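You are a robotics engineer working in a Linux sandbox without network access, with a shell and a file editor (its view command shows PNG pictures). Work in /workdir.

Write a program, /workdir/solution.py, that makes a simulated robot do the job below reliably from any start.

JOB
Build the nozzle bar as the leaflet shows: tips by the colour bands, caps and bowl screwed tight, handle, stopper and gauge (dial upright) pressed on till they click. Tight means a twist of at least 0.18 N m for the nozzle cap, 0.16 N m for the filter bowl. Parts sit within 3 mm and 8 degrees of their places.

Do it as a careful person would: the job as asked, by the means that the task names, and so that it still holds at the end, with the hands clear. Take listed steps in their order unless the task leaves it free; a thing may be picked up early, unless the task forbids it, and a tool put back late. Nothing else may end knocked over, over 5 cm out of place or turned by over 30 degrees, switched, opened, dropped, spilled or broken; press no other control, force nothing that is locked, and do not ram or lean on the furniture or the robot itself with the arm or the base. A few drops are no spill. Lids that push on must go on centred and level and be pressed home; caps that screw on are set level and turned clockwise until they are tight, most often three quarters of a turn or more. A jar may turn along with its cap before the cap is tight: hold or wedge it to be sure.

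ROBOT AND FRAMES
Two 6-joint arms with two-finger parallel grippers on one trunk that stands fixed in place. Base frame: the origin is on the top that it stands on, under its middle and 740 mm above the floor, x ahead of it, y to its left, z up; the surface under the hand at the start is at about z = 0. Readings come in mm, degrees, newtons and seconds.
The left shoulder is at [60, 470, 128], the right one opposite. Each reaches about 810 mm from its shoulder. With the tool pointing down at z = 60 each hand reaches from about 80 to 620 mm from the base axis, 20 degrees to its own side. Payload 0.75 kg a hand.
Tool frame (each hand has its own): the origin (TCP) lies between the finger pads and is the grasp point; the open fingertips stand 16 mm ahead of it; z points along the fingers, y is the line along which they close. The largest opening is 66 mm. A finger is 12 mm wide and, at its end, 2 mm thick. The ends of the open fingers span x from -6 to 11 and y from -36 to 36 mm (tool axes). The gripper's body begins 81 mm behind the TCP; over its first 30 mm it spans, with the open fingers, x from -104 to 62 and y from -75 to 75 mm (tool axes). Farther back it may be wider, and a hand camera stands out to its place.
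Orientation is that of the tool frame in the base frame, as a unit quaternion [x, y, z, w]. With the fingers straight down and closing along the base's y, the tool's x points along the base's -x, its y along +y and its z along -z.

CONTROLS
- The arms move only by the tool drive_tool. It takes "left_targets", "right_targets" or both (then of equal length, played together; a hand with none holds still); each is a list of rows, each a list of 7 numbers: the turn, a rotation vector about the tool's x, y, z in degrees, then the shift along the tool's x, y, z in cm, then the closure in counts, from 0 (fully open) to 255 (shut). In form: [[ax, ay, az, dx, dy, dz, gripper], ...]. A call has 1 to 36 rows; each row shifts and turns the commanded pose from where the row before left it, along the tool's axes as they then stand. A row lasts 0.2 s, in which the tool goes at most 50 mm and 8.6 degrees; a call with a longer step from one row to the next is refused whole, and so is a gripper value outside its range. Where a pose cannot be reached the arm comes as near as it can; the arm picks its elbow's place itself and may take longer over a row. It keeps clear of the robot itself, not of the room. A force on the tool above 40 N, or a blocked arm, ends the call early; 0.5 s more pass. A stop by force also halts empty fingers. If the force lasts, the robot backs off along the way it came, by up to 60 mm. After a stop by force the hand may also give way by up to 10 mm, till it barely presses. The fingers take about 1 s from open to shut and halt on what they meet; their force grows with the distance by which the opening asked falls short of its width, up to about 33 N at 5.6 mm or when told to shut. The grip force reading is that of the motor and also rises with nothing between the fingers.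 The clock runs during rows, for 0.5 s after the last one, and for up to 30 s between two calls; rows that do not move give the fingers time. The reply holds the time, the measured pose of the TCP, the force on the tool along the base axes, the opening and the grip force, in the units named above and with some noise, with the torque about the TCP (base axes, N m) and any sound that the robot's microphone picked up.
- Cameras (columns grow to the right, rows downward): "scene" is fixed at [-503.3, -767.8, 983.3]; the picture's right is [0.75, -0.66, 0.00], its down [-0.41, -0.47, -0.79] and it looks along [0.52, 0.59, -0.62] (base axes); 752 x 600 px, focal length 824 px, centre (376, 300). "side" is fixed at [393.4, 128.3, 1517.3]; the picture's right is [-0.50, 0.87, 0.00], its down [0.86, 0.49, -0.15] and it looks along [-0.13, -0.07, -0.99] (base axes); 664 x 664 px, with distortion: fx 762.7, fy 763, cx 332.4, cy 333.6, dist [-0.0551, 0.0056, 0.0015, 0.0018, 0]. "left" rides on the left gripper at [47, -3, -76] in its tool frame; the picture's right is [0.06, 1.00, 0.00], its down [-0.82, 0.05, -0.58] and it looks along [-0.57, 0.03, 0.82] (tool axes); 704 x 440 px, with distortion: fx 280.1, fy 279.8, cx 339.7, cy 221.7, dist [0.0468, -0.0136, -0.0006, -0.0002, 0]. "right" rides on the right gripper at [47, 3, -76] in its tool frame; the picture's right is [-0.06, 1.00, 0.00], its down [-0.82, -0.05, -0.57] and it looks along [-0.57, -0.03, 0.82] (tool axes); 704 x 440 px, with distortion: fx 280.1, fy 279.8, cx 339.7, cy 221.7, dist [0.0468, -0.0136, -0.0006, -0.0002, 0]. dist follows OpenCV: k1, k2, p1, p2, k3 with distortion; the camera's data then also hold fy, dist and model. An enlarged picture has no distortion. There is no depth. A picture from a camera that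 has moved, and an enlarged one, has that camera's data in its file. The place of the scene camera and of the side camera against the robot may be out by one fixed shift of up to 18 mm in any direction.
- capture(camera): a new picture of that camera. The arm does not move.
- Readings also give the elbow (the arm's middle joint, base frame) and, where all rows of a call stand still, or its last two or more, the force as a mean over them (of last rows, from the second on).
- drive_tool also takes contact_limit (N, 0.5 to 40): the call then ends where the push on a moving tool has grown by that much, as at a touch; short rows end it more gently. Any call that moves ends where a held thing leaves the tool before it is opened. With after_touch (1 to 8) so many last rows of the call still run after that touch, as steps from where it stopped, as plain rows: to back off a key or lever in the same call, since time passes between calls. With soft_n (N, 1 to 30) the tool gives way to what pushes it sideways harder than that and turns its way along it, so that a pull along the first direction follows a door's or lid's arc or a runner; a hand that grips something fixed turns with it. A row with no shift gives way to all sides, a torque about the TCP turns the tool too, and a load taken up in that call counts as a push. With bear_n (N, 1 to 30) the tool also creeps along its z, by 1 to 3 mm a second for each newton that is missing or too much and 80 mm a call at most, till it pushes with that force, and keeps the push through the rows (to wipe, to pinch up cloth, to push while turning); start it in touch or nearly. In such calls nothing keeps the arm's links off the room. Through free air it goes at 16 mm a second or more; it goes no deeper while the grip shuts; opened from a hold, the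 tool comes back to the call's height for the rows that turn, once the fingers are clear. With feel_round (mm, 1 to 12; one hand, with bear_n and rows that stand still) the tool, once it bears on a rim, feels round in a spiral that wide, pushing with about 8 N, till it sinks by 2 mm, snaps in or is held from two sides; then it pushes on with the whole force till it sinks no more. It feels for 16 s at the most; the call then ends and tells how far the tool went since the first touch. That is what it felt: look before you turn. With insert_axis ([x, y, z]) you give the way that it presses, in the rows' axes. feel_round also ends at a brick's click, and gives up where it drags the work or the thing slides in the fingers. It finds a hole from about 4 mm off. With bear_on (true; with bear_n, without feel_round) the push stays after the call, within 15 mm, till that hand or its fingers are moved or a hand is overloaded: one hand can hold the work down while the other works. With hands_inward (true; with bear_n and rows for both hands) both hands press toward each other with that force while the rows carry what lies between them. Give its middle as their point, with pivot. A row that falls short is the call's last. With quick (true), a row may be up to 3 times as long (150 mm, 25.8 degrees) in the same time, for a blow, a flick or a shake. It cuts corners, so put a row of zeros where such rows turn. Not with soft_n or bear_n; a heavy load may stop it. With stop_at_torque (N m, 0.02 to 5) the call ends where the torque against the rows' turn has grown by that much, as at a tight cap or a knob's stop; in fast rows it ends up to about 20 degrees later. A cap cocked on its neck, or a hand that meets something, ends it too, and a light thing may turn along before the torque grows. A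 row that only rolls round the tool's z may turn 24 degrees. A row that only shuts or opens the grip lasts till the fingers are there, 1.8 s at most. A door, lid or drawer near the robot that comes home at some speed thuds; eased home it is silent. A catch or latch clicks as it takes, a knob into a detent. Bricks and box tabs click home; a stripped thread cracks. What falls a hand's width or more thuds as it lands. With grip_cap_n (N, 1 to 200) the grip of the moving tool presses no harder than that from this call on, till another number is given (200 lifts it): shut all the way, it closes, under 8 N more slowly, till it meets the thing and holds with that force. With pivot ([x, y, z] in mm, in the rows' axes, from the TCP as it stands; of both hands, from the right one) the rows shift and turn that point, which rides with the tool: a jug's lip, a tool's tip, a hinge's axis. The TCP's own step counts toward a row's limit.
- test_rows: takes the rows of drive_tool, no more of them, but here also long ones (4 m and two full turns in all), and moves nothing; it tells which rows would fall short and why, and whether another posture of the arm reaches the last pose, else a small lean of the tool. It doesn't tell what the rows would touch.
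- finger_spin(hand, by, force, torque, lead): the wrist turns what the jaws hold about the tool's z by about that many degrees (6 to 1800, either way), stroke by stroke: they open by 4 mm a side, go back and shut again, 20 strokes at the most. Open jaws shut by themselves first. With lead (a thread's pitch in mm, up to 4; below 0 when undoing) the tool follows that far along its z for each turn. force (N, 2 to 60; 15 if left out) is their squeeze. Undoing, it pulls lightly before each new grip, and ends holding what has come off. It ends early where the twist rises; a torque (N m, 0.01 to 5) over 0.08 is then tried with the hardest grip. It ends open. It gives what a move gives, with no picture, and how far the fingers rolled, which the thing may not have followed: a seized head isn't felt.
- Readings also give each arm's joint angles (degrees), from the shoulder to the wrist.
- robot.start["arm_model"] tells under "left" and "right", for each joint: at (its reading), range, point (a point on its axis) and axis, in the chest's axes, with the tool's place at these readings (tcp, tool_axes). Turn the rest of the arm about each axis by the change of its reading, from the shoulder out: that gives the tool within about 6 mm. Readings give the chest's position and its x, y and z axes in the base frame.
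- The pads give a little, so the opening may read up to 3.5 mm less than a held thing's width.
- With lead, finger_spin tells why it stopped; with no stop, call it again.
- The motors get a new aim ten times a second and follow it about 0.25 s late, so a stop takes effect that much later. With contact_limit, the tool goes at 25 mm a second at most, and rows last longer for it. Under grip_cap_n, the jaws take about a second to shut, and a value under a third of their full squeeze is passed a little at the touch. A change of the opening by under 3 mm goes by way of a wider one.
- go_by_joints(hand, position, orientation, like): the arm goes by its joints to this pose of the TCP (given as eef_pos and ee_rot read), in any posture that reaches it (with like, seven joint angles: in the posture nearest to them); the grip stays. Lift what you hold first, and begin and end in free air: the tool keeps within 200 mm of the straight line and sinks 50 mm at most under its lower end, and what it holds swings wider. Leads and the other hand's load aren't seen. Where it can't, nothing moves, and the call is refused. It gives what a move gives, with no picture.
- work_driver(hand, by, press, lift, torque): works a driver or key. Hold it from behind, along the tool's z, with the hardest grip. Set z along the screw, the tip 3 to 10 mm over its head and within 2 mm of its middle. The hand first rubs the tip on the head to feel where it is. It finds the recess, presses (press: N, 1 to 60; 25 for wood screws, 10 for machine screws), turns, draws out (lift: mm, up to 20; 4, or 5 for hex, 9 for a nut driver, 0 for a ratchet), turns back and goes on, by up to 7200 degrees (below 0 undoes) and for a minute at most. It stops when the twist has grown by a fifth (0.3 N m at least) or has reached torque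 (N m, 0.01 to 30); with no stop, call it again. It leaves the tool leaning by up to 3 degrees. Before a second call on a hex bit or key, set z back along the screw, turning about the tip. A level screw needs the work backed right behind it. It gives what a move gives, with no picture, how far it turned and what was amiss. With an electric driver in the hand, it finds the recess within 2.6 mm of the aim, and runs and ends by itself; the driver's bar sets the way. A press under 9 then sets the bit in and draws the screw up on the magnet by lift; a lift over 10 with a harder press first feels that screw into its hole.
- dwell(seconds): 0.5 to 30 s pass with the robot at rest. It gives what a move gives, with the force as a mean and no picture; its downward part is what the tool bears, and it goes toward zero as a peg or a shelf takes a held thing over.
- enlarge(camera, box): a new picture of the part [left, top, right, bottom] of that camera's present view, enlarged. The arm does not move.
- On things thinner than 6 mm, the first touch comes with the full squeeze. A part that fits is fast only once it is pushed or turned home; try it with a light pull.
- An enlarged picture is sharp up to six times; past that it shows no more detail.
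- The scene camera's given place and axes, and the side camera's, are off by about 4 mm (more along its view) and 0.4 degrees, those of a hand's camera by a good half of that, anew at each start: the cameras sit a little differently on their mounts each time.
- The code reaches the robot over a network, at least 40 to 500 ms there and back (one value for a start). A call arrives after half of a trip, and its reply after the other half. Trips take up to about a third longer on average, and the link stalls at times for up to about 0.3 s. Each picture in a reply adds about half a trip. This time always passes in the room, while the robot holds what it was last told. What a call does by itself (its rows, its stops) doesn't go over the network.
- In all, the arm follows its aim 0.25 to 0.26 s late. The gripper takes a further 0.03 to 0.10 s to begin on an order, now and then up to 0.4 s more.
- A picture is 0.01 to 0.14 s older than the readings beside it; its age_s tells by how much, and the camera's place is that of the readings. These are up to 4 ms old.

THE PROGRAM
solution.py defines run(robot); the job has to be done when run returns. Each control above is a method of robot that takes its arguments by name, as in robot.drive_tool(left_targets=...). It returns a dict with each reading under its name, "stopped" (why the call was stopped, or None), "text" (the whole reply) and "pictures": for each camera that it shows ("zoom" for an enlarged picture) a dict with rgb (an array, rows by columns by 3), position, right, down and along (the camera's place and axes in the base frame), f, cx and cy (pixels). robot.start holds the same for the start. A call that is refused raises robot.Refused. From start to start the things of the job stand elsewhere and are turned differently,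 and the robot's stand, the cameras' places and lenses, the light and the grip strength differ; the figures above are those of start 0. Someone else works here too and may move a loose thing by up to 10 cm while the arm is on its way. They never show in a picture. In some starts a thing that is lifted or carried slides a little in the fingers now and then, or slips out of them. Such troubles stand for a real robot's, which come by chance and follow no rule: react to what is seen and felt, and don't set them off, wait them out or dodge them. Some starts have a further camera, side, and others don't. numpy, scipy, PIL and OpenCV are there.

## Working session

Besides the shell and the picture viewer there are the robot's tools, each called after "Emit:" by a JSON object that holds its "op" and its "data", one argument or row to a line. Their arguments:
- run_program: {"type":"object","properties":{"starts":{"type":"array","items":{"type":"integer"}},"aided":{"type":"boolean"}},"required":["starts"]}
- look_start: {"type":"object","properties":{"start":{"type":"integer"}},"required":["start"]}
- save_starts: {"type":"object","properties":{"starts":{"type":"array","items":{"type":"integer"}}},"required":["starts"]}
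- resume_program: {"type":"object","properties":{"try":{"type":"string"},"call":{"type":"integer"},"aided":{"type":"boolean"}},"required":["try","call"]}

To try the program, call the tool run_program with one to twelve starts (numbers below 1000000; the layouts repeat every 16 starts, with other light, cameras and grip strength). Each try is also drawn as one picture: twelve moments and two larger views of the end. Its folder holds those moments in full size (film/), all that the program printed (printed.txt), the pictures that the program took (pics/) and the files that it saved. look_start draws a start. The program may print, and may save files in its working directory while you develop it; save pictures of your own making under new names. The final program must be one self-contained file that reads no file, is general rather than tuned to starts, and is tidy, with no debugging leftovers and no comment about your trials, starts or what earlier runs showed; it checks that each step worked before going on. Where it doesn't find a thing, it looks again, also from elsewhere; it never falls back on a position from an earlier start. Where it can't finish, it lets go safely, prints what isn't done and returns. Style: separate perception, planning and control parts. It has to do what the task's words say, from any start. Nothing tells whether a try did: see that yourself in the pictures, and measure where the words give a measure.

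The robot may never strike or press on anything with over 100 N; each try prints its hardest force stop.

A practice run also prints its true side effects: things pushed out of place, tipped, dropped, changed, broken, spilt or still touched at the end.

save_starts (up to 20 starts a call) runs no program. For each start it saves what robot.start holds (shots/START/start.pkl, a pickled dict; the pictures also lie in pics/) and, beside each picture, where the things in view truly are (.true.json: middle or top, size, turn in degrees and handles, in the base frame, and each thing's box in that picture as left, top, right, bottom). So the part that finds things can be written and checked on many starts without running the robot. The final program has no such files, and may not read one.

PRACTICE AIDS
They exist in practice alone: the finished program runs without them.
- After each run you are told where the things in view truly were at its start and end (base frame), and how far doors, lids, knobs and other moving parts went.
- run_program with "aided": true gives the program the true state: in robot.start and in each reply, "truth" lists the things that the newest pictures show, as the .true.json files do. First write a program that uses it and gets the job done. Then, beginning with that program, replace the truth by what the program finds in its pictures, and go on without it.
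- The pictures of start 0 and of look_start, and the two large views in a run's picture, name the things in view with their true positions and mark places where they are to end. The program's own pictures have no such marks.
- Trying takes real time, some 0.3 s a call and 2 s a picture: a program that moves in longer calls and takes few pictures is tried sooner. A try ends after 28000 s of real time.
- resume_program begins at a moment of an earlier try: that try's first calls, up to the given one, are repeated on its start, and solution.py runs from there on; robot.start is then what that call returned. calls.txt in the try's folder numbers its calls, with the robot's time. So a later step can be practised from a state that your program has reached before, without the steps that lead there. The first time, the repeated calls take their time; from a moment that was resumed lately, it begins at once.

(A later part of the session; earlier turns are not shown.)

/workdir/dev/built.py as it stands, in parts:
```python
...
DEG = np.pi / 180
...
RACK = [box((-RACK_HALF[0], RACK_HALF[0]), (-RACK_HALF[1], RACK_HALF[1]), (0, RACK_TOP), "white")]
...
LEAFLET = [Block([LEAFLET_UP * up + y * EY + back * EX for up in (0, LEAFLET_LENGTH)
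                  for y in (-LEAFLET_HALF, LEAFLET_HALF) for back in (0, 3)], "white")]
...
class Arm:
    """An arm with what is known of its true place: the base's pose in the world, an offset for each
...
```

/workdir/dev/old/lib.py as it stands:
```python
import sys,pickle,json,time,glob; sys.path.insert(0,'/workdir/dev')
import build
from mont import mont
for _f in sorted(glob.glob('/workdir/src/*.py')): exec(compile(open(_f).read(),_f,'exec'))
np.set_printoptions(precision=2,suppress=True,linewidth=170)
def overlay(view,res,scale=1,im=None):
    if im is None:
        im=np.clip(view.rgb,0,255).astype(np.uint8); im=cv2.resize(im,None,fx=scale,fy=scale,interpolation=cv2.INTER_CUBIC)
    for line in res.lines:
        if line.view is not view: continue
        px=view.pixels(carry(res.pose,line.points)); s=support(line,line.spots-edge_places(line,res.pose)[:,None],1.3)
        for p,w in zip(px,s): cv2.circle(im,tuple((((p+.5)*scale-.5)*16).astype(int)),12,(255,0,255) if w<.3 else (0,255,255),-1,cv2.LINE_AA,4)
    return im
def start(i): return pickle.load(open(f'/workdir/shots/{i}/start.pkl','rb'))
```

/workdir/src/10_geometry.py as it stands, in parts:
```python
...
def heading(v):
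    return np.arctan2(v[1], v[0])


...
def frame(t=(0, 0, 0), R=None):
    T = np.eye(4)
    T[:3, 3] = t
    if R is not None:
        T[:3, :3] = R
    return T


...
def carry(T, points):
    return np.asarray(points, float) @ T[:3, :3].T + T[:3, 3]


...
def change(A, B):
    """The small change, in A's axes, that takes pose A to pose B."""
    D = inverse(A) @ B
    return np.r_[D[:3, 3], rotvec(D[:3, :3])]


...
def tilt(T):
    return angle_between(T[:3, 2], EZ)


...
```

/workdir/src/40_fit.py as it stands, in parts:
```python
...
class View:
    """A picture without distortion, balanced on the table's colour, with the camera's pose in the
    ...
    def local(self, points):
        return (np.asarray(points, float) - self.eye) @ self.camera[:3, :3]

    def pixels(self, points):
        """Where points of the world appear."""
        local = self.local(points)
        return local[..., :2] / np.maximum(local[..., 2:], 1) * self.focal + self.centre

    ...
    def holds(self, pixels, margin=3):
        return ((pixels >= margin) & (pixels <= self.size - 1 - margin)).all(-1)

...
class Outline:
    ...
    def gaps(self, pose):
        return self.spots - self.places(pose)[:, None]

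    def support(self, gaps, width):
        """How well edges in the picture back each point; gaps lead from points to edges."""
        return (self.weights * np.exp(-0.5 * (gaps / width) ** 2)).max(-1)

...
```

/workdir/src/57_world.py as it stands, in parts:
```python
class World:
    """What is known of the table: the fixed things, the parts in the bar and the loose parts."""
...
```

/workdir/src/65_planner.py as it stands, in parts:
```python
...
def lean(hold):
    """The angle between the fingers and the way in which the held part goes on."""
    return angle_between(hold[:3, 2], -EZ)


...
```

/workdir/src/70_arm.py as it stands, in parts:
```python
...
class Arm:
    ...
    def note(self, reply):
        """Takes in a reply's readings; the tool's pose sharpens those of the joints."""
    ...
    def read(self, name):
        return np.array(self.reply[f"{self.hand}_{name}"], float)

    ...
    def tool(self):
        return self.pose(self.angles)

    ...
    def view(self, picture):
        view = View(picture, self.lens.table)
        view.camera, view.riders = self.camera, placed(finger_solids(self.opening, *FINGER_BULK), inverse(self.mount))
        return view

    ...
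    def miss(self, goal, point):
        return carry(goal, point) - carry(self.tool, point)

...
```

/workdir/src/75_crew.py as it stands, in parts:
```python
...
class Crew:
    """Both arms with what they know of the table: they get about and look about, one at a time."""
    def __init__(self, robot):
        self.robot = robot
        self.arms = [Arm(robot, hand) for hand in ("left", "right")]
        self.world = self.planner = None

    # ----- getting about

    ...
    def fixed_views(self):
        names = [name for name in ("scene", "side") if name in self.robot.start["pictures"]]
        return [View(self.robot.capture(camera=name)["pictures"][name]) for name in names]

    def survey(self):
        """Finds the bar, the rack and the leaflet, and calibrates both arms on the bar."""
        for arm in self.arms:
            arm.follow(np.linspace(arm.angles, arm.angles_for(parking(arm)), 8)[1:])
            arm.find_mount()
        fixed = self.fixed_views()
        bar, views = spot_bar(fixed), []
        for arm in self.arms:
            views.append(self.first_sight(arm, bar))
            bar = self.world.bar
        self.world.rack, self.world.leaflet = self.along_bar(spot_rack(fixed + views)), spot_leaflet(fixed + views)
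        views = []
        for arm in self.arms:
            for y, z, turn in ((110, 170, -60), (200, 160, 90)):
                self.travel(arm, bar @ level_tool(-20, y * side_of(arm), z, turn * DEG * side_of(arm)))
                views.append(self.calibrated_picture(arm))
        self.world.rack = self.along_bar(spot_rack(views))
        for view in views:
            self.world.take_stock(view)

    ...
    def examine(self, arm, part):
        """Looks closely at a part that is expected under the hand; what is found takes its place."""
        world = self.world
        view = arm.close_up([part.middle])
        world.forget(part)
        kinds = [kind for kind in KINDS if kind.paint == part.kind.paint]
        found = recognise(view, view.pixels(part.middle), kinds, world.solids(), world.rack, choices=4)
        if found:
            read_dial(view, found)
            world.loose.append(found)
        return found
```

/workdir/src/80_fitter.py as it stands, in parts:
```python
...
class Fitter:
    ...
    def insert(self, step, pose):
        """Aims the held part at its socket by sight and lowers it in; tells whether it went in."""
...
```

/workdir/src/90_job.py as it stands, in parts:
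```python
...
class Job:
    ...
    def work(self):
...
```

```bash
cd /workdir && cat src/80_fitter* src/90_job*; cat dev/lib.py dev/build.py dev/spy.py dev/t_plan.py dev/mont.py
```

```text
# ======================================================================================
# Control: handling the parts
# ======================================================================================

TIGHT_TORQUE, THREAD_PITCH = 0.28, 2.0


@dataclass(eq=False)
class Step:
    """A part to go into a socket at y along the bar. The heights are those of its foot: where it
    meets the socket, where it comes to rest by itself and where it is home."""
    name: str
    kind: Kind
    y: float
    entry: float
    rest: float
    home: float
    finish: str = ""
    covers: "Step" = None
    part: Part = None
    done: bool = False
    setbacks: int = 0


class Fitter:
    def __init__(self, crew):
        self.crew, self.world, self.planner = crew, crew.world, crew.planner
        self.grasp = self.load = None

    @property
    def held(self):
        return Part(self.load.kind, self.grasp.arm.tool @ self.grasp.hold)

    # ----- picking up

    def approach(self, part, plan):
        """Goes over a part and looks at it, until the grasp that the plan gives fits what is seen."""
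        seen_by = None
        for _ in range(4):
            grasp = plan(part)
            if grasp:
                arm, hover = grasp.arm, backed(grasp.tool(part.pose), 50)
                offset = change(arm.tool, hover)
                if arm is seen_by and np.linalg.norm(offset[:3]) < 25 and np.linalg.norm(offset[3:]) < 25 * DEG:
                    return part, grasp
            elif seen_by:
                break
            else:
                arm, hover = self.planner.vantage(part.middle, 75)
                if not arm:
                    break
            self.crew.travel(arm, hover)
            arm.open_to(FULL_OPENING if not grasp else max(grasp.opening, 40))
            kind, seen_by = part.kind, arm
            part = self.look_again(arm, part)
            if not part or part.kind is not kind:
                raise Setback(f"the {kind.name} isn't where it was")
        self.world.forget(part)
        raise Setback(f"no way to grip the {part.kind.name}")

    def look_again(self, arm, part):
        if part in self.world.fitted:
            return part
        self.world.take_stock(arm.picture())
        near = [other for other in self.world.loose if other.kind.paint == part.kind.paint
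                and np.linalg.norm(other.middle - part.middle) < 25]
        return self.crew.examine(arm, near[0] if near else part)

    def close_in(self, part, grasp):
        """From over a part, brings the open fingers round it and shuts them."""
        arm = grasp.arm
        arm.open_to(grasp.opening)
        arm.follow(arm.line(within_reach(arm, backed(grasp.tool(part.pose), 24))), 14.0)
        view = arm.close_up([part.middle])
        found = refit(view, part, self.world.solids(part))
        if found.score < 0.1 or np.linalg.norm(carry(found.pose, part.kind.middle) - part.middle) > 8:
            raise Setback(f"the {part.kind.name} has moved")
        part = Part(part.kind, found.pose, dial_read=part.dial_read)
        pinch = part.kind.pinch * EZ
        goal = grasp.tool(part.pose)
        pad = carry(grasp.hold, pinch)
        arm.settle(backed(goal, 20), pad, sideways=1.5, upward=6)
        arm.follow(arm.line(goal), 8.0)
        if arm.miss(goal, pad)[2] < -4:
            raise Setback(f"the fingers meet something over the {part.kind.name}")
        arm.settle(goal, pad, sideways=1.3, upward=1.3)
        arm.grip()
        if not grasp.width - 4.5 < arm.opening < grasp.width + 2:
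            arm.open_to(grasp.opening)
            raise Setback(f"the fingers haven't got the {part.kind.name} as they should")
        grasp.hold = between_fingers(inverse(arm.tool) @ part.pose, part.kind)
        return part

    def pick(self, part, step):
        part, grasp = self.approach(part, lambda part: self.planner.choose_grasp(part, step))
        gripped = self.close_in(part, grasp)
        self.world.forget(part)
        self.grasp, self.load, step.part = grasp, gripped, None
        grasp.arm.follow(grasp.arm.line(within_reach(grasp.arm, lifted(grasp.arm.tool, 40))), 12.0)
        self.check_grip()
        self.see_load(grasp.arm.close_up([self.held.middle]))

    def check_grip(self):
        if self.grasp.arm.opening < self.grasp.width - 7:
            raise Setback(f"the {self.load.kind.name} has slipped from the fingers")

    def see_load(self, view):
        """Measures how the part sits in the fingers; it may have slid."""
        held, tool = self.held, self.grasp.arm.tool
        axes = tool @ frame(held.kind.pad)
        fits = [fit(view, held.kind.solids, held.pose, spread_at(held.pose, axes, shift, turn), self.world.solids(),
                    slack=held.kind.slack)
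                for shift, turn in (((1, 0.5, 1.2), (0.7, 1.2, 3)), ((3, 0.7, 5), (1.5, 10, 10)))]
        found = fits[1] if fits[1].score > 1.15 * fits[0].score + 0.03 else fits[0]
        self.load.pose = found.pose
        read_dial(view, self.load)
        self.grasp.hold = inverse(tool) @ self.load.pose

    # ----- putting down

    def carry_to(self, pose):
        self.crew.travel(self.grasp.arm, self.grasp.tool(pose), Part(self.load.kind, self.grasp.hold))
        self.check_grip()

    def release(self):
        """Opens the fingers and backs off; tells where the part was let go."""
        arm, part = self.grasp.arm, self.held
        self.grasp = self.load = None
        arm.open_to(arm.opening + 11)
        self.back_off(arm)
        return part

    def back_off(self, arm):
        arm.follow(arm.line(within_reach(arm, backed(arm.tool, 38))), 12.0)

    def set_down(self, pose):
        arm = self.grasp.arm
        self.carry_to(lifted(pose, 25))
        view = arm.picture()
        self.see_load(arm.close_up([self.held.middle]))
        view.riders += placed(self.load.kind.solids, inverse(arm.mount) @ self.grasp.hold)
        self.world.take_stock(view)
        middle = carry(pose, self.load.kind.middle)
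        if any(np.linalg.norm(part.middle - middle) < part.kind.reach + self.load.kind.reach + 5
               for part in self.world.loose):
            return False
        arm.follow(arm.line(self.grasp.tool(lifted(pose, 6))), 8.0)
        arm.settle(self.grasp.tool(lifted(pose, 6)), sideways=3, upward=3)
        arm.follow(arm.line(lifted(arm.tool, -9 - arm.miss(self.grasp.tool(lifted(pose, 6)), (0, 0, 0))[2] * -1)), 3.0)
        self.check_grip()
        part = self.release()
        self.world.loose.append(Part(part.kind, pose))
        return True

    def sight_socket(self, step):
        """Measures the held part and the bar in one picture; tells the bar's pose."""
        arm = self.grasp.arm
        view = arm.close_up([self.held.middle, carry(self.world.bar, (0, step.y, step.entry - 15))])
        self.see_load(view)
        found = self.world.fit_bar(view, arm.uncertainty(self.world.bar), self.held.solids)
        if found.score < 0.12:
            raise Setback("the socket can't be made out")
        return found.pose

    def insert(self, step, pose):
        """Aims the held part at its socket by sight and lowers it in; tells whether it went in."""
        arm = self.grasp.arm
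        turn = (inverse(self.world.bar) @ pose)[:3, :3]

        def goal(height):
            return self.grasp.tool(bar @ frame((0, step.y, height), turn))

        def foot():
            return (inverse(bar) @ self.held.pose)[2, 3]

        def lower(height):
            arm.follow(arm.line(frame(bar[:3, 2] * (height - foot())) @ arm.tool), 4.0)
            self.check_grip()

        self.carry_to(lifted(pose, step.entry + 18 - step.rest))
        for _ in range(2):
            bar = self.sight_socket(step)
            if not within_range(arm.angles_for(goal(step.entry + 4)), -4 * DEG):
                return False
            arm.settle(goal(step.entry + 4), self.grasp.hold[:3, 3], sideways=0.6)
        self.check_grip()
        for height, blocked in ((step.entry - 8, step.entry - 3.2), (step.rest - 2, step.rest + 3)):
            lower(height)
            if foot() > blocked and lean(self.grasp.hold) < 26 * DEG:
                arm.feel_in(-bar[:3, 2])
                lower(height)
            if foot() > step.entry - 3.2:
                arm.follow(arm.line(lifted(arm.tool, 20)), 8.0)
                return False
        return True

    def press(self, arm):
        """Pushes down till something clicks or the force is high, and eases off; tells whether it clicked."""
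        pushed = 0
        while "snap" not in arm.sounds and arm.read("contact_force")[2] < 30 and pushed < 50:
            if arm.shift(-4 * EZ, 2):
                return "snap" in arm.sounds
            pushed += 4
        if pushed:
            arm.shift(0.85 * pushed * EZ, 4)
        return "snap" in arm.sounds

    def deliver(self, step):
        """Takes the held part to its socket, or to where it can be gripped better."""
        arm = self.grasp.arm
        for _ in range(4):
            placing = self.planner.choose_placing(self.grasp, step, self.load.turn_known)
            arm.sounds = ""
            if not placing:
                break
            if not placing.in_socket:
                if self.set_down(placing.pose):
                    return
            elif self.insert(step, placing.pose):
                ready = step.finish == "press" and is_turned_right(self.held, self.world.bar) and self.load.turn_known
                clicked = ready and lean(self.grasp.hold) < 15 * DEG and self.press(arm)
                self.inspect(arm, step, self.release())
                step.done = clicked or not step.finish
                return
        raise Setback(f"the {step.kind.name} doesn't go in")

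    def inspect(self, arm, step, part):
        """Sees how a part that was let go sits in its socket, and notes that."""
        world, kind = self.world, step.kind
        world.forget(step.part)
        step.part = None
        view = arm.close_up([part.middle])
        bar = world.fit_bar(view, arm.uncertainty(world.bar), part.solids).pose
        view.camera = world.bar @ inverse(bar) @ view.camera
        pose = world.bar @ inverse(bar) @ part.pose
        seated = world.bar @ frame((0, step.y, step.rest), rot(EZ * heading((inverse(world.bar) @ pose)[:3, 0])))
        found = max((fit(view, kind.solids, guess, spread_at(guess, guess @ frame((0, 0, step.entry - step.rest)),
                                                             (0.7, 0.7, 3), (turn, turn, 5)), world.solids(), slack=kind.slack)
                     for guess, turn in ((seated, 1), (pose, 3))), key=lambda option: option.score)
        if found.score < 0.12:
            raise Setback(f"the {kind.name} isn't in its socket")
        step.part = Part(kind, found.pose)
        read_dial(view, step.part)
        world.fitted.append(step.part)
        return (inverse(world.bar) @ step.part.pose)[2, 3]

    # ----- making fast

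    def grip_seated(self, step):
        def plan(part):
            grasps = self.planner.grasps(part, self.planner.obstacles(part), PITCHES[:4])
            return min(grasps, key=lambda grasp: grasp.cost + lean(grasp.hold) / DEG, default=None)

        part, grasp = self.approach(step.part, plan)
        return self.close_in(part, grasp), grasp

    def screw(self, step):
        part, grasp = self.grip_seated(step)
        arm, turned = grasp.arm, 0
        while turned < 2200:
            turned += abs(arm.spin(720, THREAD_PITCH, torque=TIGHT_TORQUE))
            if arm.reply["stopped"]:
                break
        tight = "twist" in (arm.reply["stopped"] or "")
        self.back_off(arm)
        height = self.inspect(arm, step, Part(part.kind, lifted(part.pose, step.home - part.pose[2, 3])))
        if not tight or height > step.home + 2.5:
            raise Setback(f"the {step.kind.name} isn't tight yet")
        step.done = True

    def press_home(self, step):
        part, grasp = self.grip_seated(step)
        grasp.arm.sounds = ""
        clicked = self.press(grasp.arm)
        self.grasp, self.load = grasp, part
        self.inspect(grasp.arm, step, self.release())
        if not clicked:
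            raise Setback(f"the {step.kind.name} hasn't clicked")
        step.done = True


# ======================================================================================
# The job
# ======================================================================================

def job_steps(bands):
    """The leaflet's steps in their order."""
    necks = list(enumerate(NECK_YS, 1))
    strainers = [Step(f"strainer {n}", STRAINER, y, NECK_TOP, 54, 54) for n, y in necks]
    tips = [Step(f"{band} tip {n}", TIPS[band], y, 86, 80, 80, covers=under)
            for (n, y), band, under in zip(necks, bands, strainers)]
    caps = [Step(f"nozzle cap {n}", CAP, y, 105, 74, 68, "screw", under) for (n, y), under in zip(necks, tips)]
    screen = Step("filter screen", SCREEN, FILTER_Y, FILTER_TOP, 56, 56)
    return [strainers, tips, caps, [screen], [Step("filter bowl", BOWL, FILTER_Y, 114, 63.5, 58, "screw", screen)],
            [Step("valve handle", HANDLE, STEM_Y, STEM_TOP, 67, 65, "press")],
            [Step("stopper", STOPPER, STOPPER_Y, PORT_TOP, 56, 54.5, "press")],
            [Step("pressure gauge", GAUGE, GAUGE_Y, PORT_TOP, 56, 54.5, "press")]]


class Job:
    def __init__(self, robot):
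        self.crew = Crew(robot)
        self.crew.survey()
        self.world, self.fitter = self.crew.world, Fitter(self.crew)
        self.stages = job_steps(self.world.bands)
        self.steps = list(itertools.chain(*self.stages))

    def stock(self, kind):
        return [part for part in self.world.loose if part.kind is kind]

    def all_found(self):
        wanted = [step.kind for step in self.steps if not step.part]
        return all(len(self.stock(kind)) >= wanted.count(kind) for kind in wanted)

    def next_step(self):
        for stage in self.stages:
            due = [step for step in stage if not step.done and step.setbacks < 8
                   and (not step.covers or step.covers.done)]
            if due:
                return due[0]
        return None

    def part_for(self, step):
        """Of the parts that would do, the one that leaves the shortest ways for all like steps."""
        for thorough in (False, True):
            if not self.stock(step.kind):
                self.crew.search(lambda: self.stock(step.kind), thorough)
        parts = self.stock(step.kind)
        if not parts:
            step.setbacks += 3
            raise Setback(f"no {step.kind.name} is to be found")
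        steps = [step] + [other for other in self.steps if other.kind is step.kind and not other.part and other is not step]
        costs = np.array([[way_cost(self.crew.arms, part.middle, carry(self.world.bar, (0, other.y, 0)))
                           for part in parts] for other in steps])
        costs[0] -= 1000
        return parts[linear_sum_assignment(costs)[1][0]]

    def advance(self, step):
        fitter = self.fitter
        if step.part and step.finish == "screw":
            fitter.screw(step)
        elif step.part and step.finish == "press" and is_turned_right(step.part, self.world.bar):
            fitter.press_home(step)
        else:
            fitter.pick(step.part or self.part_for(step), step)
            fitter.deliver(step)

    def recover(self, step):
        fitter = self.fitter
        if fitter.grasp:
            arm, place = fitter.grasp.arm, fitter.held.middle
            fitter.grasp = fitter.load = None
            arm.open_to(FULL_OPENING)
            fitter.back_off(arm)
            self.crew.look_at(place * (1, 1, 0), 170)

    def work(self):
        while step := self.next_step():
            try:
                self.advance(step)
            except Setback as setback:
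                print(f"{step.name}: {setback}")
                step.setbacks += 1
                self.recover(step)
        for arm in self.crew.arms:
            self.crew.park(arm)


def run(robot):
    job = Job(robot)
    job.crew.search(job.all_found)
    job.work()
    undone = [step.name for step in job.steps if not step.done]
    print("Not done: " + ", ".join(undone) if undone else "The nozzle bar is built.")
import sys,pickle,json,time,glob,os; sys.path.insert(0,'/workdir/dev')
import build
from mont import mont
for _f in sorted(glob.glob('/workdir/src/*.py')): exec(compile(open(_f).read(),_f,'exec'))
np.set_printoptions(precision=2,suppress=True,linewidth=170)
def overlay(view,res,scale=1,im=None):
    if im is None:
        im=np.clip(view.rgb,0,255).astype(np.uint8); im=cv2.resize(im,None,fx=scale,fy=scale,interpolation=cv2.INTER_CUBIC)
    line=res.outline
    if line:
        px=view.pixels(carry(res.pose,line.points)); s=line.support(line.gaps(res.pose),1.3)
        for p,w in zip(px,s): cv2.circle(im,tuple((((p+.5)*scale-.5)*16).astype(int)),12,(255,0,255) if w<.3 else (0,255,255),-1,cv2.LINE_AA,4)
    return im
def start(i): return pickle.load(open(f'/workdir/shots/{i}/start.pkl','rb'))
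def show(T): return '%s tilt %.1f yaw %.1f' % (T[:3, 3], tilt(T) / DEG, heading(T[:3, 0]) / DEG)
class FakeRobot:
    def __init__(s,i): s.start=start(i)
NAMES={'strainer':STRAINER,'blue nozzle tip':TIPS['blue'],'yellow nozzle tip':TIPS['yellow'],'filter screen':SCREEN,'nozzle cap':CAP,'filter bowl':BOWL,'valve handle':HANDLE,'pressure gauge':GAUGE,'drain stopper':STOPPER}
def true_things(i): return json.load(open(f'/workdir/shots/{i%16}/pics/000_scene.true.json'))['things']
import glob,sys
def source():
    return ''.join(open(f).read() for f in sorted(glob.glob('/workdir/src/*.py')))
SHIM='''import sys
sys.path.insert(0, "/workdir/dev")
import built, spy


def run(robot):
    spy.run(built, robot)
'''
if __name__=='__main__':
    s=source()
    for extra in sys.argv[1:]: s+='\n\n'+open(extra).read()
    compile(s,'solution.py','exec')
    if sys.argv[1:]: open('/workdir/dev/built.py','w').write(s); s=SHIM
    open('/workdir/solution.py','w').write(s)
import time,sys,os,collections,traceback
class Spy:
    def __init__(s,robot): s.__dict__.update(robot=robot,start=robot.start,Refused=robot.Refused,calls=0,spent=collections.defaultdict(lambda:[0,0.,0.]),clock=robot.start.get('time_s',0))
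    def __getattr__(s,name):
        if name.startswith('__'): raise AttributeError(name)
        def call(**kw):
            t=time.time(); s.calls+=1; r=getattr(s.robot,name)(**kw); e=s.spent[name]; e[0]+=1; e[1]+=time.time()-t
            if 'time_s' in r: e[2]+=r['time_s']-s.clock; s.clock=r['time_s']
            return r
        return call
def run(mod,robot):
    out=sys.stdout; sys.stdout=open('log.txt','w',buffering=1); s=Spy(robot); t=time.time(); c=time.process_time(); tail=''
    try: tail=mod.run(s) or ''
    except Exception: tail=traceback.format_exc(limit=-3); traceback.print_exc(file=sys.stdout)
    sys.stdout=out
    print(time.strftime('%H:%M:%S',time.gmtime(t)),'real %.0f cpu %.0f'%(time.time()-t,time.process_time()-c),{k:'%d %.0fs sim %.0f'%tuple(v) for k,v in s.spent.items()},tail)
from lib import *
TB=pickle.load(open('truebar.pkl','rb'))
for i in map(int,sys.argv[1:]):
    r=FakeRobot(i); arms=[Arm(r,h) for h in ('left','right')]
    bar=TB[i]['bar'] if i!=6 else frame((420,-5,0)); w=World(bar,['blue','yellow','yellow','blue']); w.rack=bar@frame((-124,7,0)); w.leaflet=TB[i]['leaf']
    for t in true_things(i):
        k=NAMES[t['name']]; c=t['centre']; P=frame((c[0],c[1],t['foot_top_z'][0]))@k.resting(t['tilt'] and k.tilts[1],(t['yaw']+90)*DEG); w.loose.append(Part(k,P,dial_read=True))
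    pl=Planner(w,arms); job=Job.__new__(Job); job.world=w; job.stages=job_steps(w.bands); job.steps=list(itertools.chain(*job.stages)); job.crew=type('c',(),dict(arms=arms))
    out=[]; t0=time.time()
    for a in arms: a.angles=a.angles_for(parking(a))
    for step in job.steps:
        if step.kind is STOPPER: continue
        part=job.part_for(step); s=step.name.split()[-2 if step.name[-1].isdigit() else -1][:5]+':'
        for k in range(4):
            g=pl.choose_grasp(part,step)
            if not g: s+='NOGRASP'; break
            a=g.arm; hov=within_reach(a,backed(g.tool(part.pose),50)); a.opening=g.opening
            if hov is None or pl.route(a,hov) is None: s+='NOROUTE1'
            w.forget(part); a.angles=a.angles_for(within_reach(a,lifted(g.tool(part.pose),40))); a.opening=g.width
            p=pl.choose_placing(g,step,True)
            if not p: s+='NOPLACE'; break
            hov=within_reach(a,g.tool(lifted(p.pose,step.entry+18-step.rest if p.in_socket else 25)))
            if hov is None or pl.route(a,hov,Part(part.kind,g.hold)) is None: s+='NOROUTE2'
            s+='%s%.0f(%.0f+%.0f)%s'%(a.hand[0],lean(g.hold)/DEG,g.cost,p.cost,'' if p.in_socket else '>%d,%d t%d '%(*p.pose[:2,3],tilt(p.pose)/DEG))
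            a.angles=a.angles_for(parking(a)); part=Part(part.kind,p.pose,dial_read=True)
            if p.in_socket:
                w.fitted.append(part); step.part=part
                if not is_turned_right(part,bar): s+='WRONG '; continue
                if step.finish=='screw':
                    gs=pl.grasps(part,pl.obstacles(part),PITCHES[:4]); s+=' spin%.0f'%min([lean(g.hold)/DEG for g in gs],default=-1)
                break
            w.loose.append(part)
        out.append(s)
    print(i,'%.0fs'%(time.time()-t0),' '.join(out),flush=True)
import cv2,numpy as np
def mont(ims,cols,path,size=None,labels=None):
    out=[]
    size=size or (ims[0].shape[1],ims[0].shape[0])
    for k,im in enumerate(ims):
        s=min(size[0]/im.shape[1],size[1]/im.shape[0])
        a=cv2.resize(np.ascontiguousarray(im[:,:,::-1]),None,fx=s,fy=s,interpolation=cv2.INTER_AREA if s<1 else cv2.INTER_CUBIC)[:size[1],:size[0]]
        b=np.zeros((size[1],size[0],3),np.uint8); b[:a.shape[0],:a.shape[1]]=a
        if labels is not None: cv2.putText(b,str(labels[k]),(4,16),0,.5,(255,0,255),1,cv2.LINE_AA)
        out.append(b)
    while len(out)%cols: out.append(np.zeros_like(out[0]))
    cv2.imwrite(path,np.vstack([np.hstack(out[i:i+cols]) for i in range(0,len(out),cols)]))
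```

```bash
cd /workdir && ls; ls -d */ | head -20; find . -name calls.txt | tail -3; f=$(find . -name calls.txt | tail -1); head -20 $f; ls $(dirname $f); cat dev/x_common.py; python3 -c "
import json;d=json.load(open('/workdir/shots/0/pics/000_scene.true.json'));print(d.keys());
for t in d['things'][:3]: print(t)"
```

```text
dev
pics
runs
shots
solution.py
src
start0
dev/
pics/
runs/
shots/
src/
start0/
./runs/007_start7/calls.txt
./runs/003_start9/calls.txt
./runs/013_start0/calls.txt
1 3.0 s drive_tool
2 4.4 s drive_tool
3 4.6 s enlarge
4 6.2 s drive_tool
5 9.6 s drive_tool
6 11.0 s drive_tool
7 11.3 s enlarge
8 12.9 s drive_tool
9 15.1 s drive_tool
10 15.4 s capture
11 19.2 s drive_tool
12 19.5 s capture
13 26.4 s drive_tool
14 26.7 s capture
15 31.5 s drive_tool
16 34.7 s drive_tool
17 35.0 s capture
18 38.9 s drive_tool
19 39.2 s capture
20 46.1 s drive_tool
calls.txt
film
film.png
o000.jpg
o001.jpg
o002.jpg
o003.jpg
o004.jpg
o005.jpg
o006.jpg
o007.jpg
o008.jpg
o009.jpg
o010.jpg
o011.jpg
o012.jpg
o013.jpg
o014.jpg
o015.jpg
o016.jpg
o017.jpg
o018.jpg
o019.jpg
o020.jpg
o021.jpg
o022.jpg
o023.jpg
o024.jpg
o025.jpg
o026.jpg
o027.jpg
o028.jpg
o029.jpg
o030.jpg
o031.jpg
o032.jpg
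o033.jpg
o034.jpg
o035.jpg
o036.jpg
o037.jpg
o038.jpg
o039.jpg
pics
printed.txt
solution.py
import pickle, time
np.set_printoptions(precision=2, suppress=True, linewidth=170)
DOWN = np.diag([-1., 1, -1])
PICS = []
def overlay(view, fits, label=''):
    im = np.clip(view.rgb, 0, 255).astype(np.uint8).copy()
    for res in fits:
        for line in res.lines:
            if line.view is not view: continue
            px = view.pixels(carry(res.pose, line.points)); s = support(line, line.spots - edge_places(line, res.pose)[:, None], 1.3)
            for p, w in zip(px, s): cv2.circle(im, tuple((p * 16).astype(int)), 12, (255, 0, 255) if w < .3 else (0, 255, 255), -1, cv2.LINE_AA, 4)
    cv2.putText(im, '%d %s ' % (len(PICS), label) + ' '.join('%.2f' % f.score for f in fits), (4, 16), 0, .5, (255, 0, 0), 1, cv2.LINE_AA)
    cv2.imwrite('o%03d.jpg' % len(PICS), im[:, :, ::-1], [1, 92]); PICS.append(1)
def down(p, yaw, pitch=0):
    return frame(p, rot(EZ * yaw) @ DOWN @ rot(EY * pitch))
def show(T): return '%s tilt %.1f yaw %.1f' % (T[:3, 3], min(angle_between(T[:3, 2], EZ), angle_between(T[:3, 2], -EZ)) / DEG, heading(T[:3, 0]) / DEG)
def jpath(arm, *poses):
    out = []; a = arm.angles
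    for T in poses:
        b = arm.angles_for(T); assert within_range(b), (b / DEG, T)
        out += [a + (b - a) * s for s in np.linspace(0, 1, 9)[1:]]; a = b
    return out
dict_keys(['time_s', 'things'])
{'name': 'strainer', 'centre': [107.0, 161.0, 16.0], 'size': [20.0, 20.0, 32.0], 'yaw': 35.0, 'tilt': 0, 'foot_top_z': [0.0, 32.0], 'box': [284, 340, 295, 359]}
{'name': 'strainer', 'centre': [453.0, 75.0, 16.0], 'size': [20.0, 20.0, 32.0], 'yaw': 58.0, 'tilt': 0, 'foot_top_z': [0.0, 32.0], 'box': [457, 284, 468, 302]}
{'name': 'strainer', 'centre': [138.0, 17.0, 16.0], 'size': [20.0, 20.0, 32.0], 'yaw': 44.0, 'tilt': 0, 'foot_top_z': [0.0, 32.0], 'box': [349, 374, 361, 394]}
```

```bash
cd /workdir && df -h . | tail -1 && cat > dev/x_log.py <<'EOF'
import pickle, sys, time, json, io, os, inspect as _inspect
np.set_printoptions(precision=1, suppress=True, linewidth=190)
DEV = type('D', (), dict(spy=None, base=0, n=0, depth=0, job=None, images=True))
def log(*a): print('[%d %.0f]' % (DEV.base + DEV.spy.calls, DEV.spy.clock) + ' ' * DEV.depth, *a) if DEV.spy else print(*a)
def show(T): return '%s t%.1f y%.1f' % (T[:3, 3], tilt(T) / DEG, heading(T[:3, 0]) / DEG)
def overlay(view, res, scale=1, im=None):
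    if im is None:
        im = np.clip(view.rgb, 0, 255).astype(np.uint8); im = cv2.resize(im, None, fx=scale, fy=scale, interpolation=cv2.INTER_CUBIC)
    line = res.outline
    if line:
        px = view.pixels(carry(res.pose, line.points)); s = line.support(line.gaps(res.pose), 1.3)
        for p, w in zip(px, s): cv2.circle(im, tuple((((p + .5) * scale - .5) * 16).astype(int)), 12, (255, 0, 255) if w < .3 else (0, 255, 255), -1, cv2.LINE_AA, 4)
    return im
def _shared():
    d = {'K' + k.name: k for k in KINDS}
    for n, s in (('RACK', RACK), ('ROBOT', ROBOT), ('LEAF', LEAFLET), ('BR', BRACKETS), *[('S' + k.name, k.solids) for k in KINDS]):
        d.update({n + str(i): x for i, x in enumerate(s)})
    return d
class _P(pickle.Pickler):
    def persistent_id(s, o):
        if isinstance(o, (Kind, Lathe, Block)): return s.ids.get(id(o))
        if type(o).__name__ == 'Spy' or type(o).__name__ == 'FakeRobot': return 'robot'
        if isinstance(o, np.ndarray) and o.ndim == 3 and o.size > 200000:
            k = 1 if o.dtype == np.uint8 else 1.2
            return ('im', k, cv2.imencode('.png', np.clip(o / k + (k > 1) * .5, 0, 255).astype(np.uint8))[1].tobytes())
        if isinstance(o, type) and o.__name__ in globals() and globals()[o.__name__] is o and o.__module__ == __name__: return 'class:' + o.__name__
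class _U(pickle.Unpickler):
    def persistent_load(s, p):
        if isinstance(p, tuple):
            im = cv2.imdecode(np.frombuffer(p[2], np.uint8), -1); return im if p[1] == 1 else im.astype(np.float32) * np.float32(p[1])
        if p == 'robot': return DEV.spy
        if p.startswith('class:'): return globals()[p[6:]]
        return _shared()[p]
def dump(o, path):
    with open(path, 'wb') as f: p = _P(f); p.ids = {id(v): k for k, v in _shared().items()}; p.dump(o)
def load(path):
    with open(path, 'rb') as f: return _U(f).load()
def _tag(): return '%04d' % (DEV.base + DEV.spy.calls)
def _brief(x):
    if isinstance(x, Part): return '%s@%s' % (x.kind.name, show(x.pose))
    if isinstance(x, Step): return x.name
    if isinstance(x, Arm): return x.hand
    if isinstance(x, Grasp): return 'G(%s lean%.0f w%.0f o%.0f c%.1f)' % (x.arm.hand, lean(x.hold) / DEG, x.width, x.opening, x.cost)
    if isinstance(x, Placing): return 'P(%s %s c%.1f)' % (x.in_socket, show(x.pose), x.cost)
    if isinstance(x, np.ndarray) and x.shape == (4, 4): return show(x)
    if isinstance(x, (tuple, list)) and len(x) < 5: return '(' + ', '.join(map(_brief, x)) + ')'
    if isinstance(x, (float, np.floating)): return '%.2f' % x
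    if isinstance(x, (np.ndarray, int, str, bool, np.bool_)) or x is None: return str(x)
    return type(x).__name__
def traced(cls, *names, after=None):
    for name in names:
        if not hasattr(cls, name): continue
        def wrap_(f=getattr(cls, name), name=name):
            def g(s, *a, **k):
                if not after: log(name, *map(_brief, a))
                DEV.depth += 1; c = time.process_time()
                try: r = f(s, *a, **k)
                finally: DEV.depth -= 1
                c = time.process_time() - c
                if after: log(name, *after(s, a, r), '(%.1fs)' % c if c > 1 else '')
                elif r is not None: log(' =>', name, _brief(r))
                return r
            return g
        setattr(cls, name, wrap_())
_fit = fit
def fit(view, solids, guess, covariance, others=(), **k):
    r = _fit(view, solids, guess, covariance, others, **k)
    names = [f.f_code.co_name for f in _frames()]
    names = [n for n in names if n not in ('<genexpr>', '<listcomp>', 'g', 'refit', 'fit_bar', '<lambda>')]
    if DEV.spy and names[0] != 'recognise':
        DEV.n += 1; name = '%s_%03d_%s' % (_tag(), DEV.n % 1000, names[0])
        log('fit', name[5:], 'score %.2f n %d' % (r.score, r.count), 'chg', change(guess, r.pose) / np.r_[1, 1, 1, DEG, DEG, DEG])
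        im = overlay(view, r); cv2.putText(im, '%s %.2f' % (name, r.score), (4, 16), 0, .5, (255, 0, 0), 1, cv2.LINE_AA)
        cv2.imwrite('o%s.jpg' % name, im[:, :, ::-1], [1, 85])
        dump((view, solids, guess, covariance, list(others), k), 'f%s.pkl' % name)
    return r
def _frames():
    f = sys._getframe(2)
    while f: yield f; f = f.f_back
def draw_parts(view, parts):
    im = np.clip(view.rgb, 0, 255).astype(np.uint8)
    for p in parts:
        if view.holds(view.pixels(p.middle)) and view.local(p.middle)[2] > 20:
            px = view.pixels(carry(p.pose, p.kind.corners)); cv2.polylines(im, [(cv2.convexHull(px.astype(np.float32)) * 16).astype(np.int32)], True, (255, 0, 255), 1, cv2.LINE_AA, 4)
            cv2.putText(im, '%s %.0f' % (p.kind.name.replace('nozzle ', '').replace('filter ', '')[:8], tilt(p.pose) / DEG), tuple(int(v) for v in px.max(0)), 0, .35, (0, 0, 0), 1, cv2.LINE_AA)
    return im
_take = World.take_stock
def take_stock(s, view, *a):
    if not DEV.spy: return _take(s, view, *a)
    DEV.n += 1; name = '%s_%03d_stock' % (_tag(), DEV.n % 1000); dump((s, view), 'f%s.pkl' % name); old = list(s.loose); c = time.process_time()
    _take(s, view, *a)
    new = [p for p in s.loose if p not in old]; lost = [p for p in old if p not in s.loose and not any(np.linalg.norm(p.middle - q.middle) < 12 and q.kind is p.kind for q in new)]
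    fresh = [q for q in new if not any(np.linalg.norm(p.middle - q.middle) < 12 and q.kind is p.kind for p in old)]
    log('stock', name[5:8], '%.1fs' % (time.process_time() - c), len(s.loose), 'new', [_brief(p) for p in fresh], 'lost', [_brief(p) for p in lost])
    im = draw_parts(view, s.loose); cv2.putText(im, name, (4, 16), 0, .5, (255, 0, 0), 1, cv2.LINE_AA); cv2.imwrite('o%s.jpg' % name, im[:, :, ::-1], [1, 85])
World.take_stock = take_stock
_examine = Crew.examine
_close_up = Arm.close_up
def close_up(s, *a, **k):
    DEV.view = _close_up(s, *a, **k); return DEV.view
Arm.close_up = close_up
def examine(s, arm, part, *a):
    r = _examine(s, arm, part, *a)
    DEV.n += 1; name = '%s_%03d_examine' % (_tag(), DEV.n % 1000); dump((s.world, DEV.view, part, r), 'f%s.pkl' % name)
    im = draw_parts(DEV.view, [r] if r else []); cv2.putText(im, name, (4, 16), 0, .5, (255, 0, 0), 1, cv2.LINE_AA); cv2.imwrite('o%s.jpg' % name, im[:, :, ::-1], [1, 85])
    log('examine', name[5:8], _brief(r), 'moved', r and r.middle - part.middle, r and r.dial_read or '')
    return r
Crew.examine = examine
def _state(s, a, r): return 'F', s.read('contact_force'), 'z %.1f open %.1f' % (s.tool[2, 3], s.opening), s.sounds, s.reply.get('stopped') or '', '' if r is None else _brief(r)
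traced(Crew, 'survey', 'first_sight', 'look_at', 'move')
traced(Fitter, 'approach', 'close_in', 'pick', 'set_down', 'insert', 'press', 'inspect', 'screw', 'press_home', 'release', 'put_away', 'unscrew', 'lower')
traced(Planner, 'choose_grasp', 'choose_placing', after=lambda s, a, r: [_brief(r)])
traced(Arm, 'grip', 'shift', 'feel_in', 'spin', after=_state)
traced(Arm, 'settle', after=lambda s, a, r: ['miss', s.miss(a[0], a[1] if len(a) > 1 else (0, 0, 0)), 'F', s.read('contact_force')])
traced(Arm, 'calibrate', after=lambda s, a, r: [s.hand, 'base', show(s.base), 'off', s.offsets / DEG])
traced(Arm, 'find_mount', after=lambda s, a, r: [s.hand, s.mount[:3, 3]])
traced(Job, 'recover')
_advance = Job.advance
def advance(s, step):
    dump(s, 'ck%s.pkl' % _tag()); log('==== ADVANCE', step.name, 'setbacks', step.setbacks)
    if DEV.stop and DEV.stop(s, step): raise SystemExit
    _advance(s, step)
DEV.stop = None
Job.advance = advance
_run = run
def run(robot):
    DEV.spy = robot
    try:
        if robot.start.get('time_s', 0) > 0.5:
            path = open('/workdir/dev/resume.txt').read().strip(); DEV.base = int(path[-8:-4]); job = load(path)
            for arm in job.crew.arms: arm.note(robot.start)
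            job.work()
            print('undone', [s.name for s in job.steps if not s.done])
        else: _run(robot)
    except SystemExit: pass
    lines = [l.strip() for l in open('log.txt') if not l.startswith(('[', ' '))]
    return ' | '.join(lines)[-900:]
EOF
cat > dev/x_scan.py <<'EOF'
DEV.stop = lambda job, step: True
EOF
cat > dev/lib.py <<'EOF'
import sys,pickle,json,time,glob,os; sys.path.insert(0,'/workdir/dev')
import build
from mont import mont
for _f in sorted(glob.glob('/workdir/src/*.py')): exec(compile(open(_f).read(),_f,'exec'))
_log=open('/workdir/dev/x_log.py').read()
exec(compile(_log[:_log.index('def _tag')],'/workdir/dev/x_log.py','exec'))
exec(_log[_log.index('def _brief'):_log.index('def traced')]); exec(_log[_log.index('def draw_parts'):_log.index('_take =')])
np.set_printoptions(precision=2,suppress=True,linewidth=170)
def start(i): return pickle.load(open(f'/workdir/shots/{i}/start.pkl','rb'))
class FakeRobot:
    def __init__(s,i): s.start=start(i)
NAMES={'strainer':STRAINER,'blue nozzle tip':TIPS['blue'],'yellow nozzle tip':TIPS['yellow'],'filter screen':SCREEN,'nozzle cap':CAP,'filter bowl':BOWL,'valve handle':HANDLE,'pressure gauge':GAUGE,'drain stopper':STOPPER}
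def true_things(i): return json.load(open(f'/workdir/shots/{i%16}/pics/000_scene.true.json'))['things']
BARS=[(370,95),(420,45),(420,-55),(420,45),(420,45),(370,-5),(420,-5),(370,95),(370,-5),(370,95),(420,95),(420,-55),(420,45),(320,45),(270,-5),(370,-5)]
def true_bar(i): return frame((*BARS[i%16],0))
EOF
python3 - <<'EOF'
import re
p='/workdir/src/75_crew.py'; s=open(p).read()
s=s.replace('''        self.world = self.planner = None

''','''        self.cameras = [name for name in ("scene", "side") if name in robot.start["pictures"]]
        self.world = self.planner = None

''',1)
s=s.replace('''        names = [name for name in ("scene", "side") if name in self.robot.start["pictures"]]
        return [View(self.robot.capture(camera=name)["pictures"][name]) for name in names]''','''        return [View(self.robot.capture(camera=name)["pictures"][name]) for name in self.cameras]''')
open(p,'w').write(s)
EOF
python3 dev/build.py dev/x_log.py dev/x_scan.py && python3 -c "
import sys; sys.path.insert(0,'dev'); import built"
```

```text
/dev/vda        252G  2.1G   80G   3% /
```

Emit:
{"op": "run_program", "data": {
  "starts": [0,9]
}}

```text
start 0: the program ran to its end; ended at 120 s after 49 calls; force stops 0; side effects: none; picture: runs/015_start0/film.png
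truly, at the start (base frame, mm): strainer middle [107.0, 161.0, 16.0], turned 35.0 degrees; strainer middle [453.0, 75.0, 16.0], turned 58.0 degrees; strainer middle [138.0, 17.0, 16.0], turned 44.0 degrees; strainer middle [268.0, -390.0, 16.0], turned 162.0 degrees; blue nozzle tip middle [310.0, 233.0, 13.0], turned 104.0 degrees; blue nozzle tip middle [298.0, -90.0, 13.0], turned -14.0 degrees; yellow nozzle tip middle [318.0, 185.0, 13.0], turned 144.0 degrees; yellow nozzle tip middle [185.0, 16.0, 13.0], turned -104.0 degrees; filter screen middle [446.0, 262.0, 29.0], turned -154.0 degrees; nozzle cap middle [219.0, 457.0, 12.0], turned -47.0 degrees; nozzle cap middle [313.0, 363.0, 12.0], turned -160.0 degrees; nozzle cap middle [297.0, -269.0, 12.0], turned 55.0 degrees; nozzle cap middle [147.0, -261.0, 12.0], turned -154.0 degrees; filter bowl middle [405.0, 519.0, 30.0], turned -80.0 degrees; valve handle middle [415.0, -152.0, 8.0], turned 41.0 degrees; pressure gauge middle [323.0, 50.0, 20.0], turned -85.0 degrees
truly, at the end (base frame, mm): strainer middle [107.0, 161.0, 16.0], turned 35.0 degrees; strainer middle [453.0, 75.0, 16.0], turned 58.0 degrees; strainer middle [138.0, 17.0, 16.0], turned 44.0 degrees; strainer middle [268.0, -390.0, 16.0], turned 162.0 degrees; blue nozzle tip middle [310.0, 233.0, 13.0], turned 104.0 degrees; blue nozzle tip middle [298.0, -90.0, 13.0], turned -14.0 degrees; yellow nozzle tip middle [318.0, 185.0, 13.0], turned 144.0 degrees; yellow nozzle tip middle [185.0, 16.0, 13.0], turned -104.0 degrees; filter screen middle [446.0, 262.0, 29.0], turned -154.0 degrees; nozzle cap middle [219.0, 457.0, 12.0], turned -47.0 degrees; nozzle cap middle [313.0, 363.0, 12.0], turned -160.0 degrees; nozzle cap middle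 [297.0, -269.0, 12.0], turned 55.0 degrees; nozzle cap middle [147.0, -261.0, 12.0], turned -154.0 degrees; filter bowl middle [405.0, 519.0, 30.0], turned -80.0 degrees; valve handle middle [415.0, -152.0, 8.0], turned 41.0 degrees; pressure gauge middle [323.0, 50.0, 20.0], turned -85.0 degrees
01:05:37 real 76 cpu 15 {'drive_tool': '28 42s sim 119', 'enlarge': '2 2s sim 0', 'capture': '19 17s sim 0'}

start 9: the program ran to its end; ended at 110 s after 51 calls; force stops 0; side effects: none; picture: runs/015_start9/film.png
truly, at the start (base frame, mm): strainer middle [308.0, 232.0, 16.0], turned 56.0 degrees; strainer middle [249.0, 422.0, 16.0], turned -112.0 degrees; strainer middle [123.0, -13.0, 16.0], turned 161.0 degrees; strainer middle [172.0, 11.0, 16.0], turned -101.0 degrees; blue nozzle tip middle [192.0, 234.0, 13.0], turned 73.0 degrees; blue nozzle tip middle [311.0, -57.0, 13.0], turned -25.0 degrees; yellow nozzle tip middle [245.0, 205.0, 25.0], turned -90.0 degrees; yellow nozzle tip middle [280.0, -8.0, 13.0], turned -123.0 degrees; filter screen middle [204.0, 510.0, 29.0], turned -174.0 degrees; nozzle cap middle [135.0, 344.0, 12.0], turned 21.0 degrees; nozzle cap middle [195.0, 429.0, 12.0], turned -12.0 degrees; nozzle cap middle [294.0, -227.0, 12.0], turned -50.0 degrees; nozzle cap middle [174.0, -198.0, 12.0], turned 82.0 degrees; filter bowl middle [460.0, 456.0, 30.0], turned -69.0 degrees; valve handle middle [431.0, -249.0, 8.0], turned 149.0 degrees; pressure gauge middle [205.0, 104.0, 15.0], turned -132.0 degrees
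truly, at the end (base frame, mm): strainer middle [308.0, 232.0, 16.0], turned 56.0 degrees; strainer middle [249.0, 422.0, 16.0], turned -112.0 degrees; strainer middle [123.0, -13.0, 16.0], turned 161.0 degrees; strainer middle [172.0, 11.0, 16.0], turned -101.0 degrees; blue nozzle tip middle [192.0, 234.0, 13.0], turned 73.0 degrees; blue nozzle tip middle [311.0, -57.0, 13.0], turned -25.0 degrees; yellow nozzle tip middle [245.0, 205.0, 25.0], turned -90.0 degrees; yellow nozzle tip middle [280.0, -8.0, 13.0], turned -123.0 degrees; filter screen middle [204.0, 510.0, 29.0], turned -174.0 degrees; nozzle cap middle [135.0, 344.0, 12.0], turned 21.0 degrees; nozzle cap middle [195.0, 429.0, 12.0], turned -12.0 degrees; nozzle cap middle [294.0, -227.0, 12.0], turned -50.0 degrees; nozzle cap middle [174.0, -198.0, 12.0], turned 82.0 degrees; filter bowl middle [460.0, 456.0, 30.0], turned -69.0 degrees; valve handle middle [431.0, -249.0, 8.0], turned 149.0 degrees; pressure gauge middle [205.0, 104.0, 15.0], turned -132.0 degrees
01:05:36 real 76 cpu 16 {'drive_tool': '29 40s sim 110', 'enlarge': '2 2s sim 0', 'capture': '20 18s sim 0'}
```

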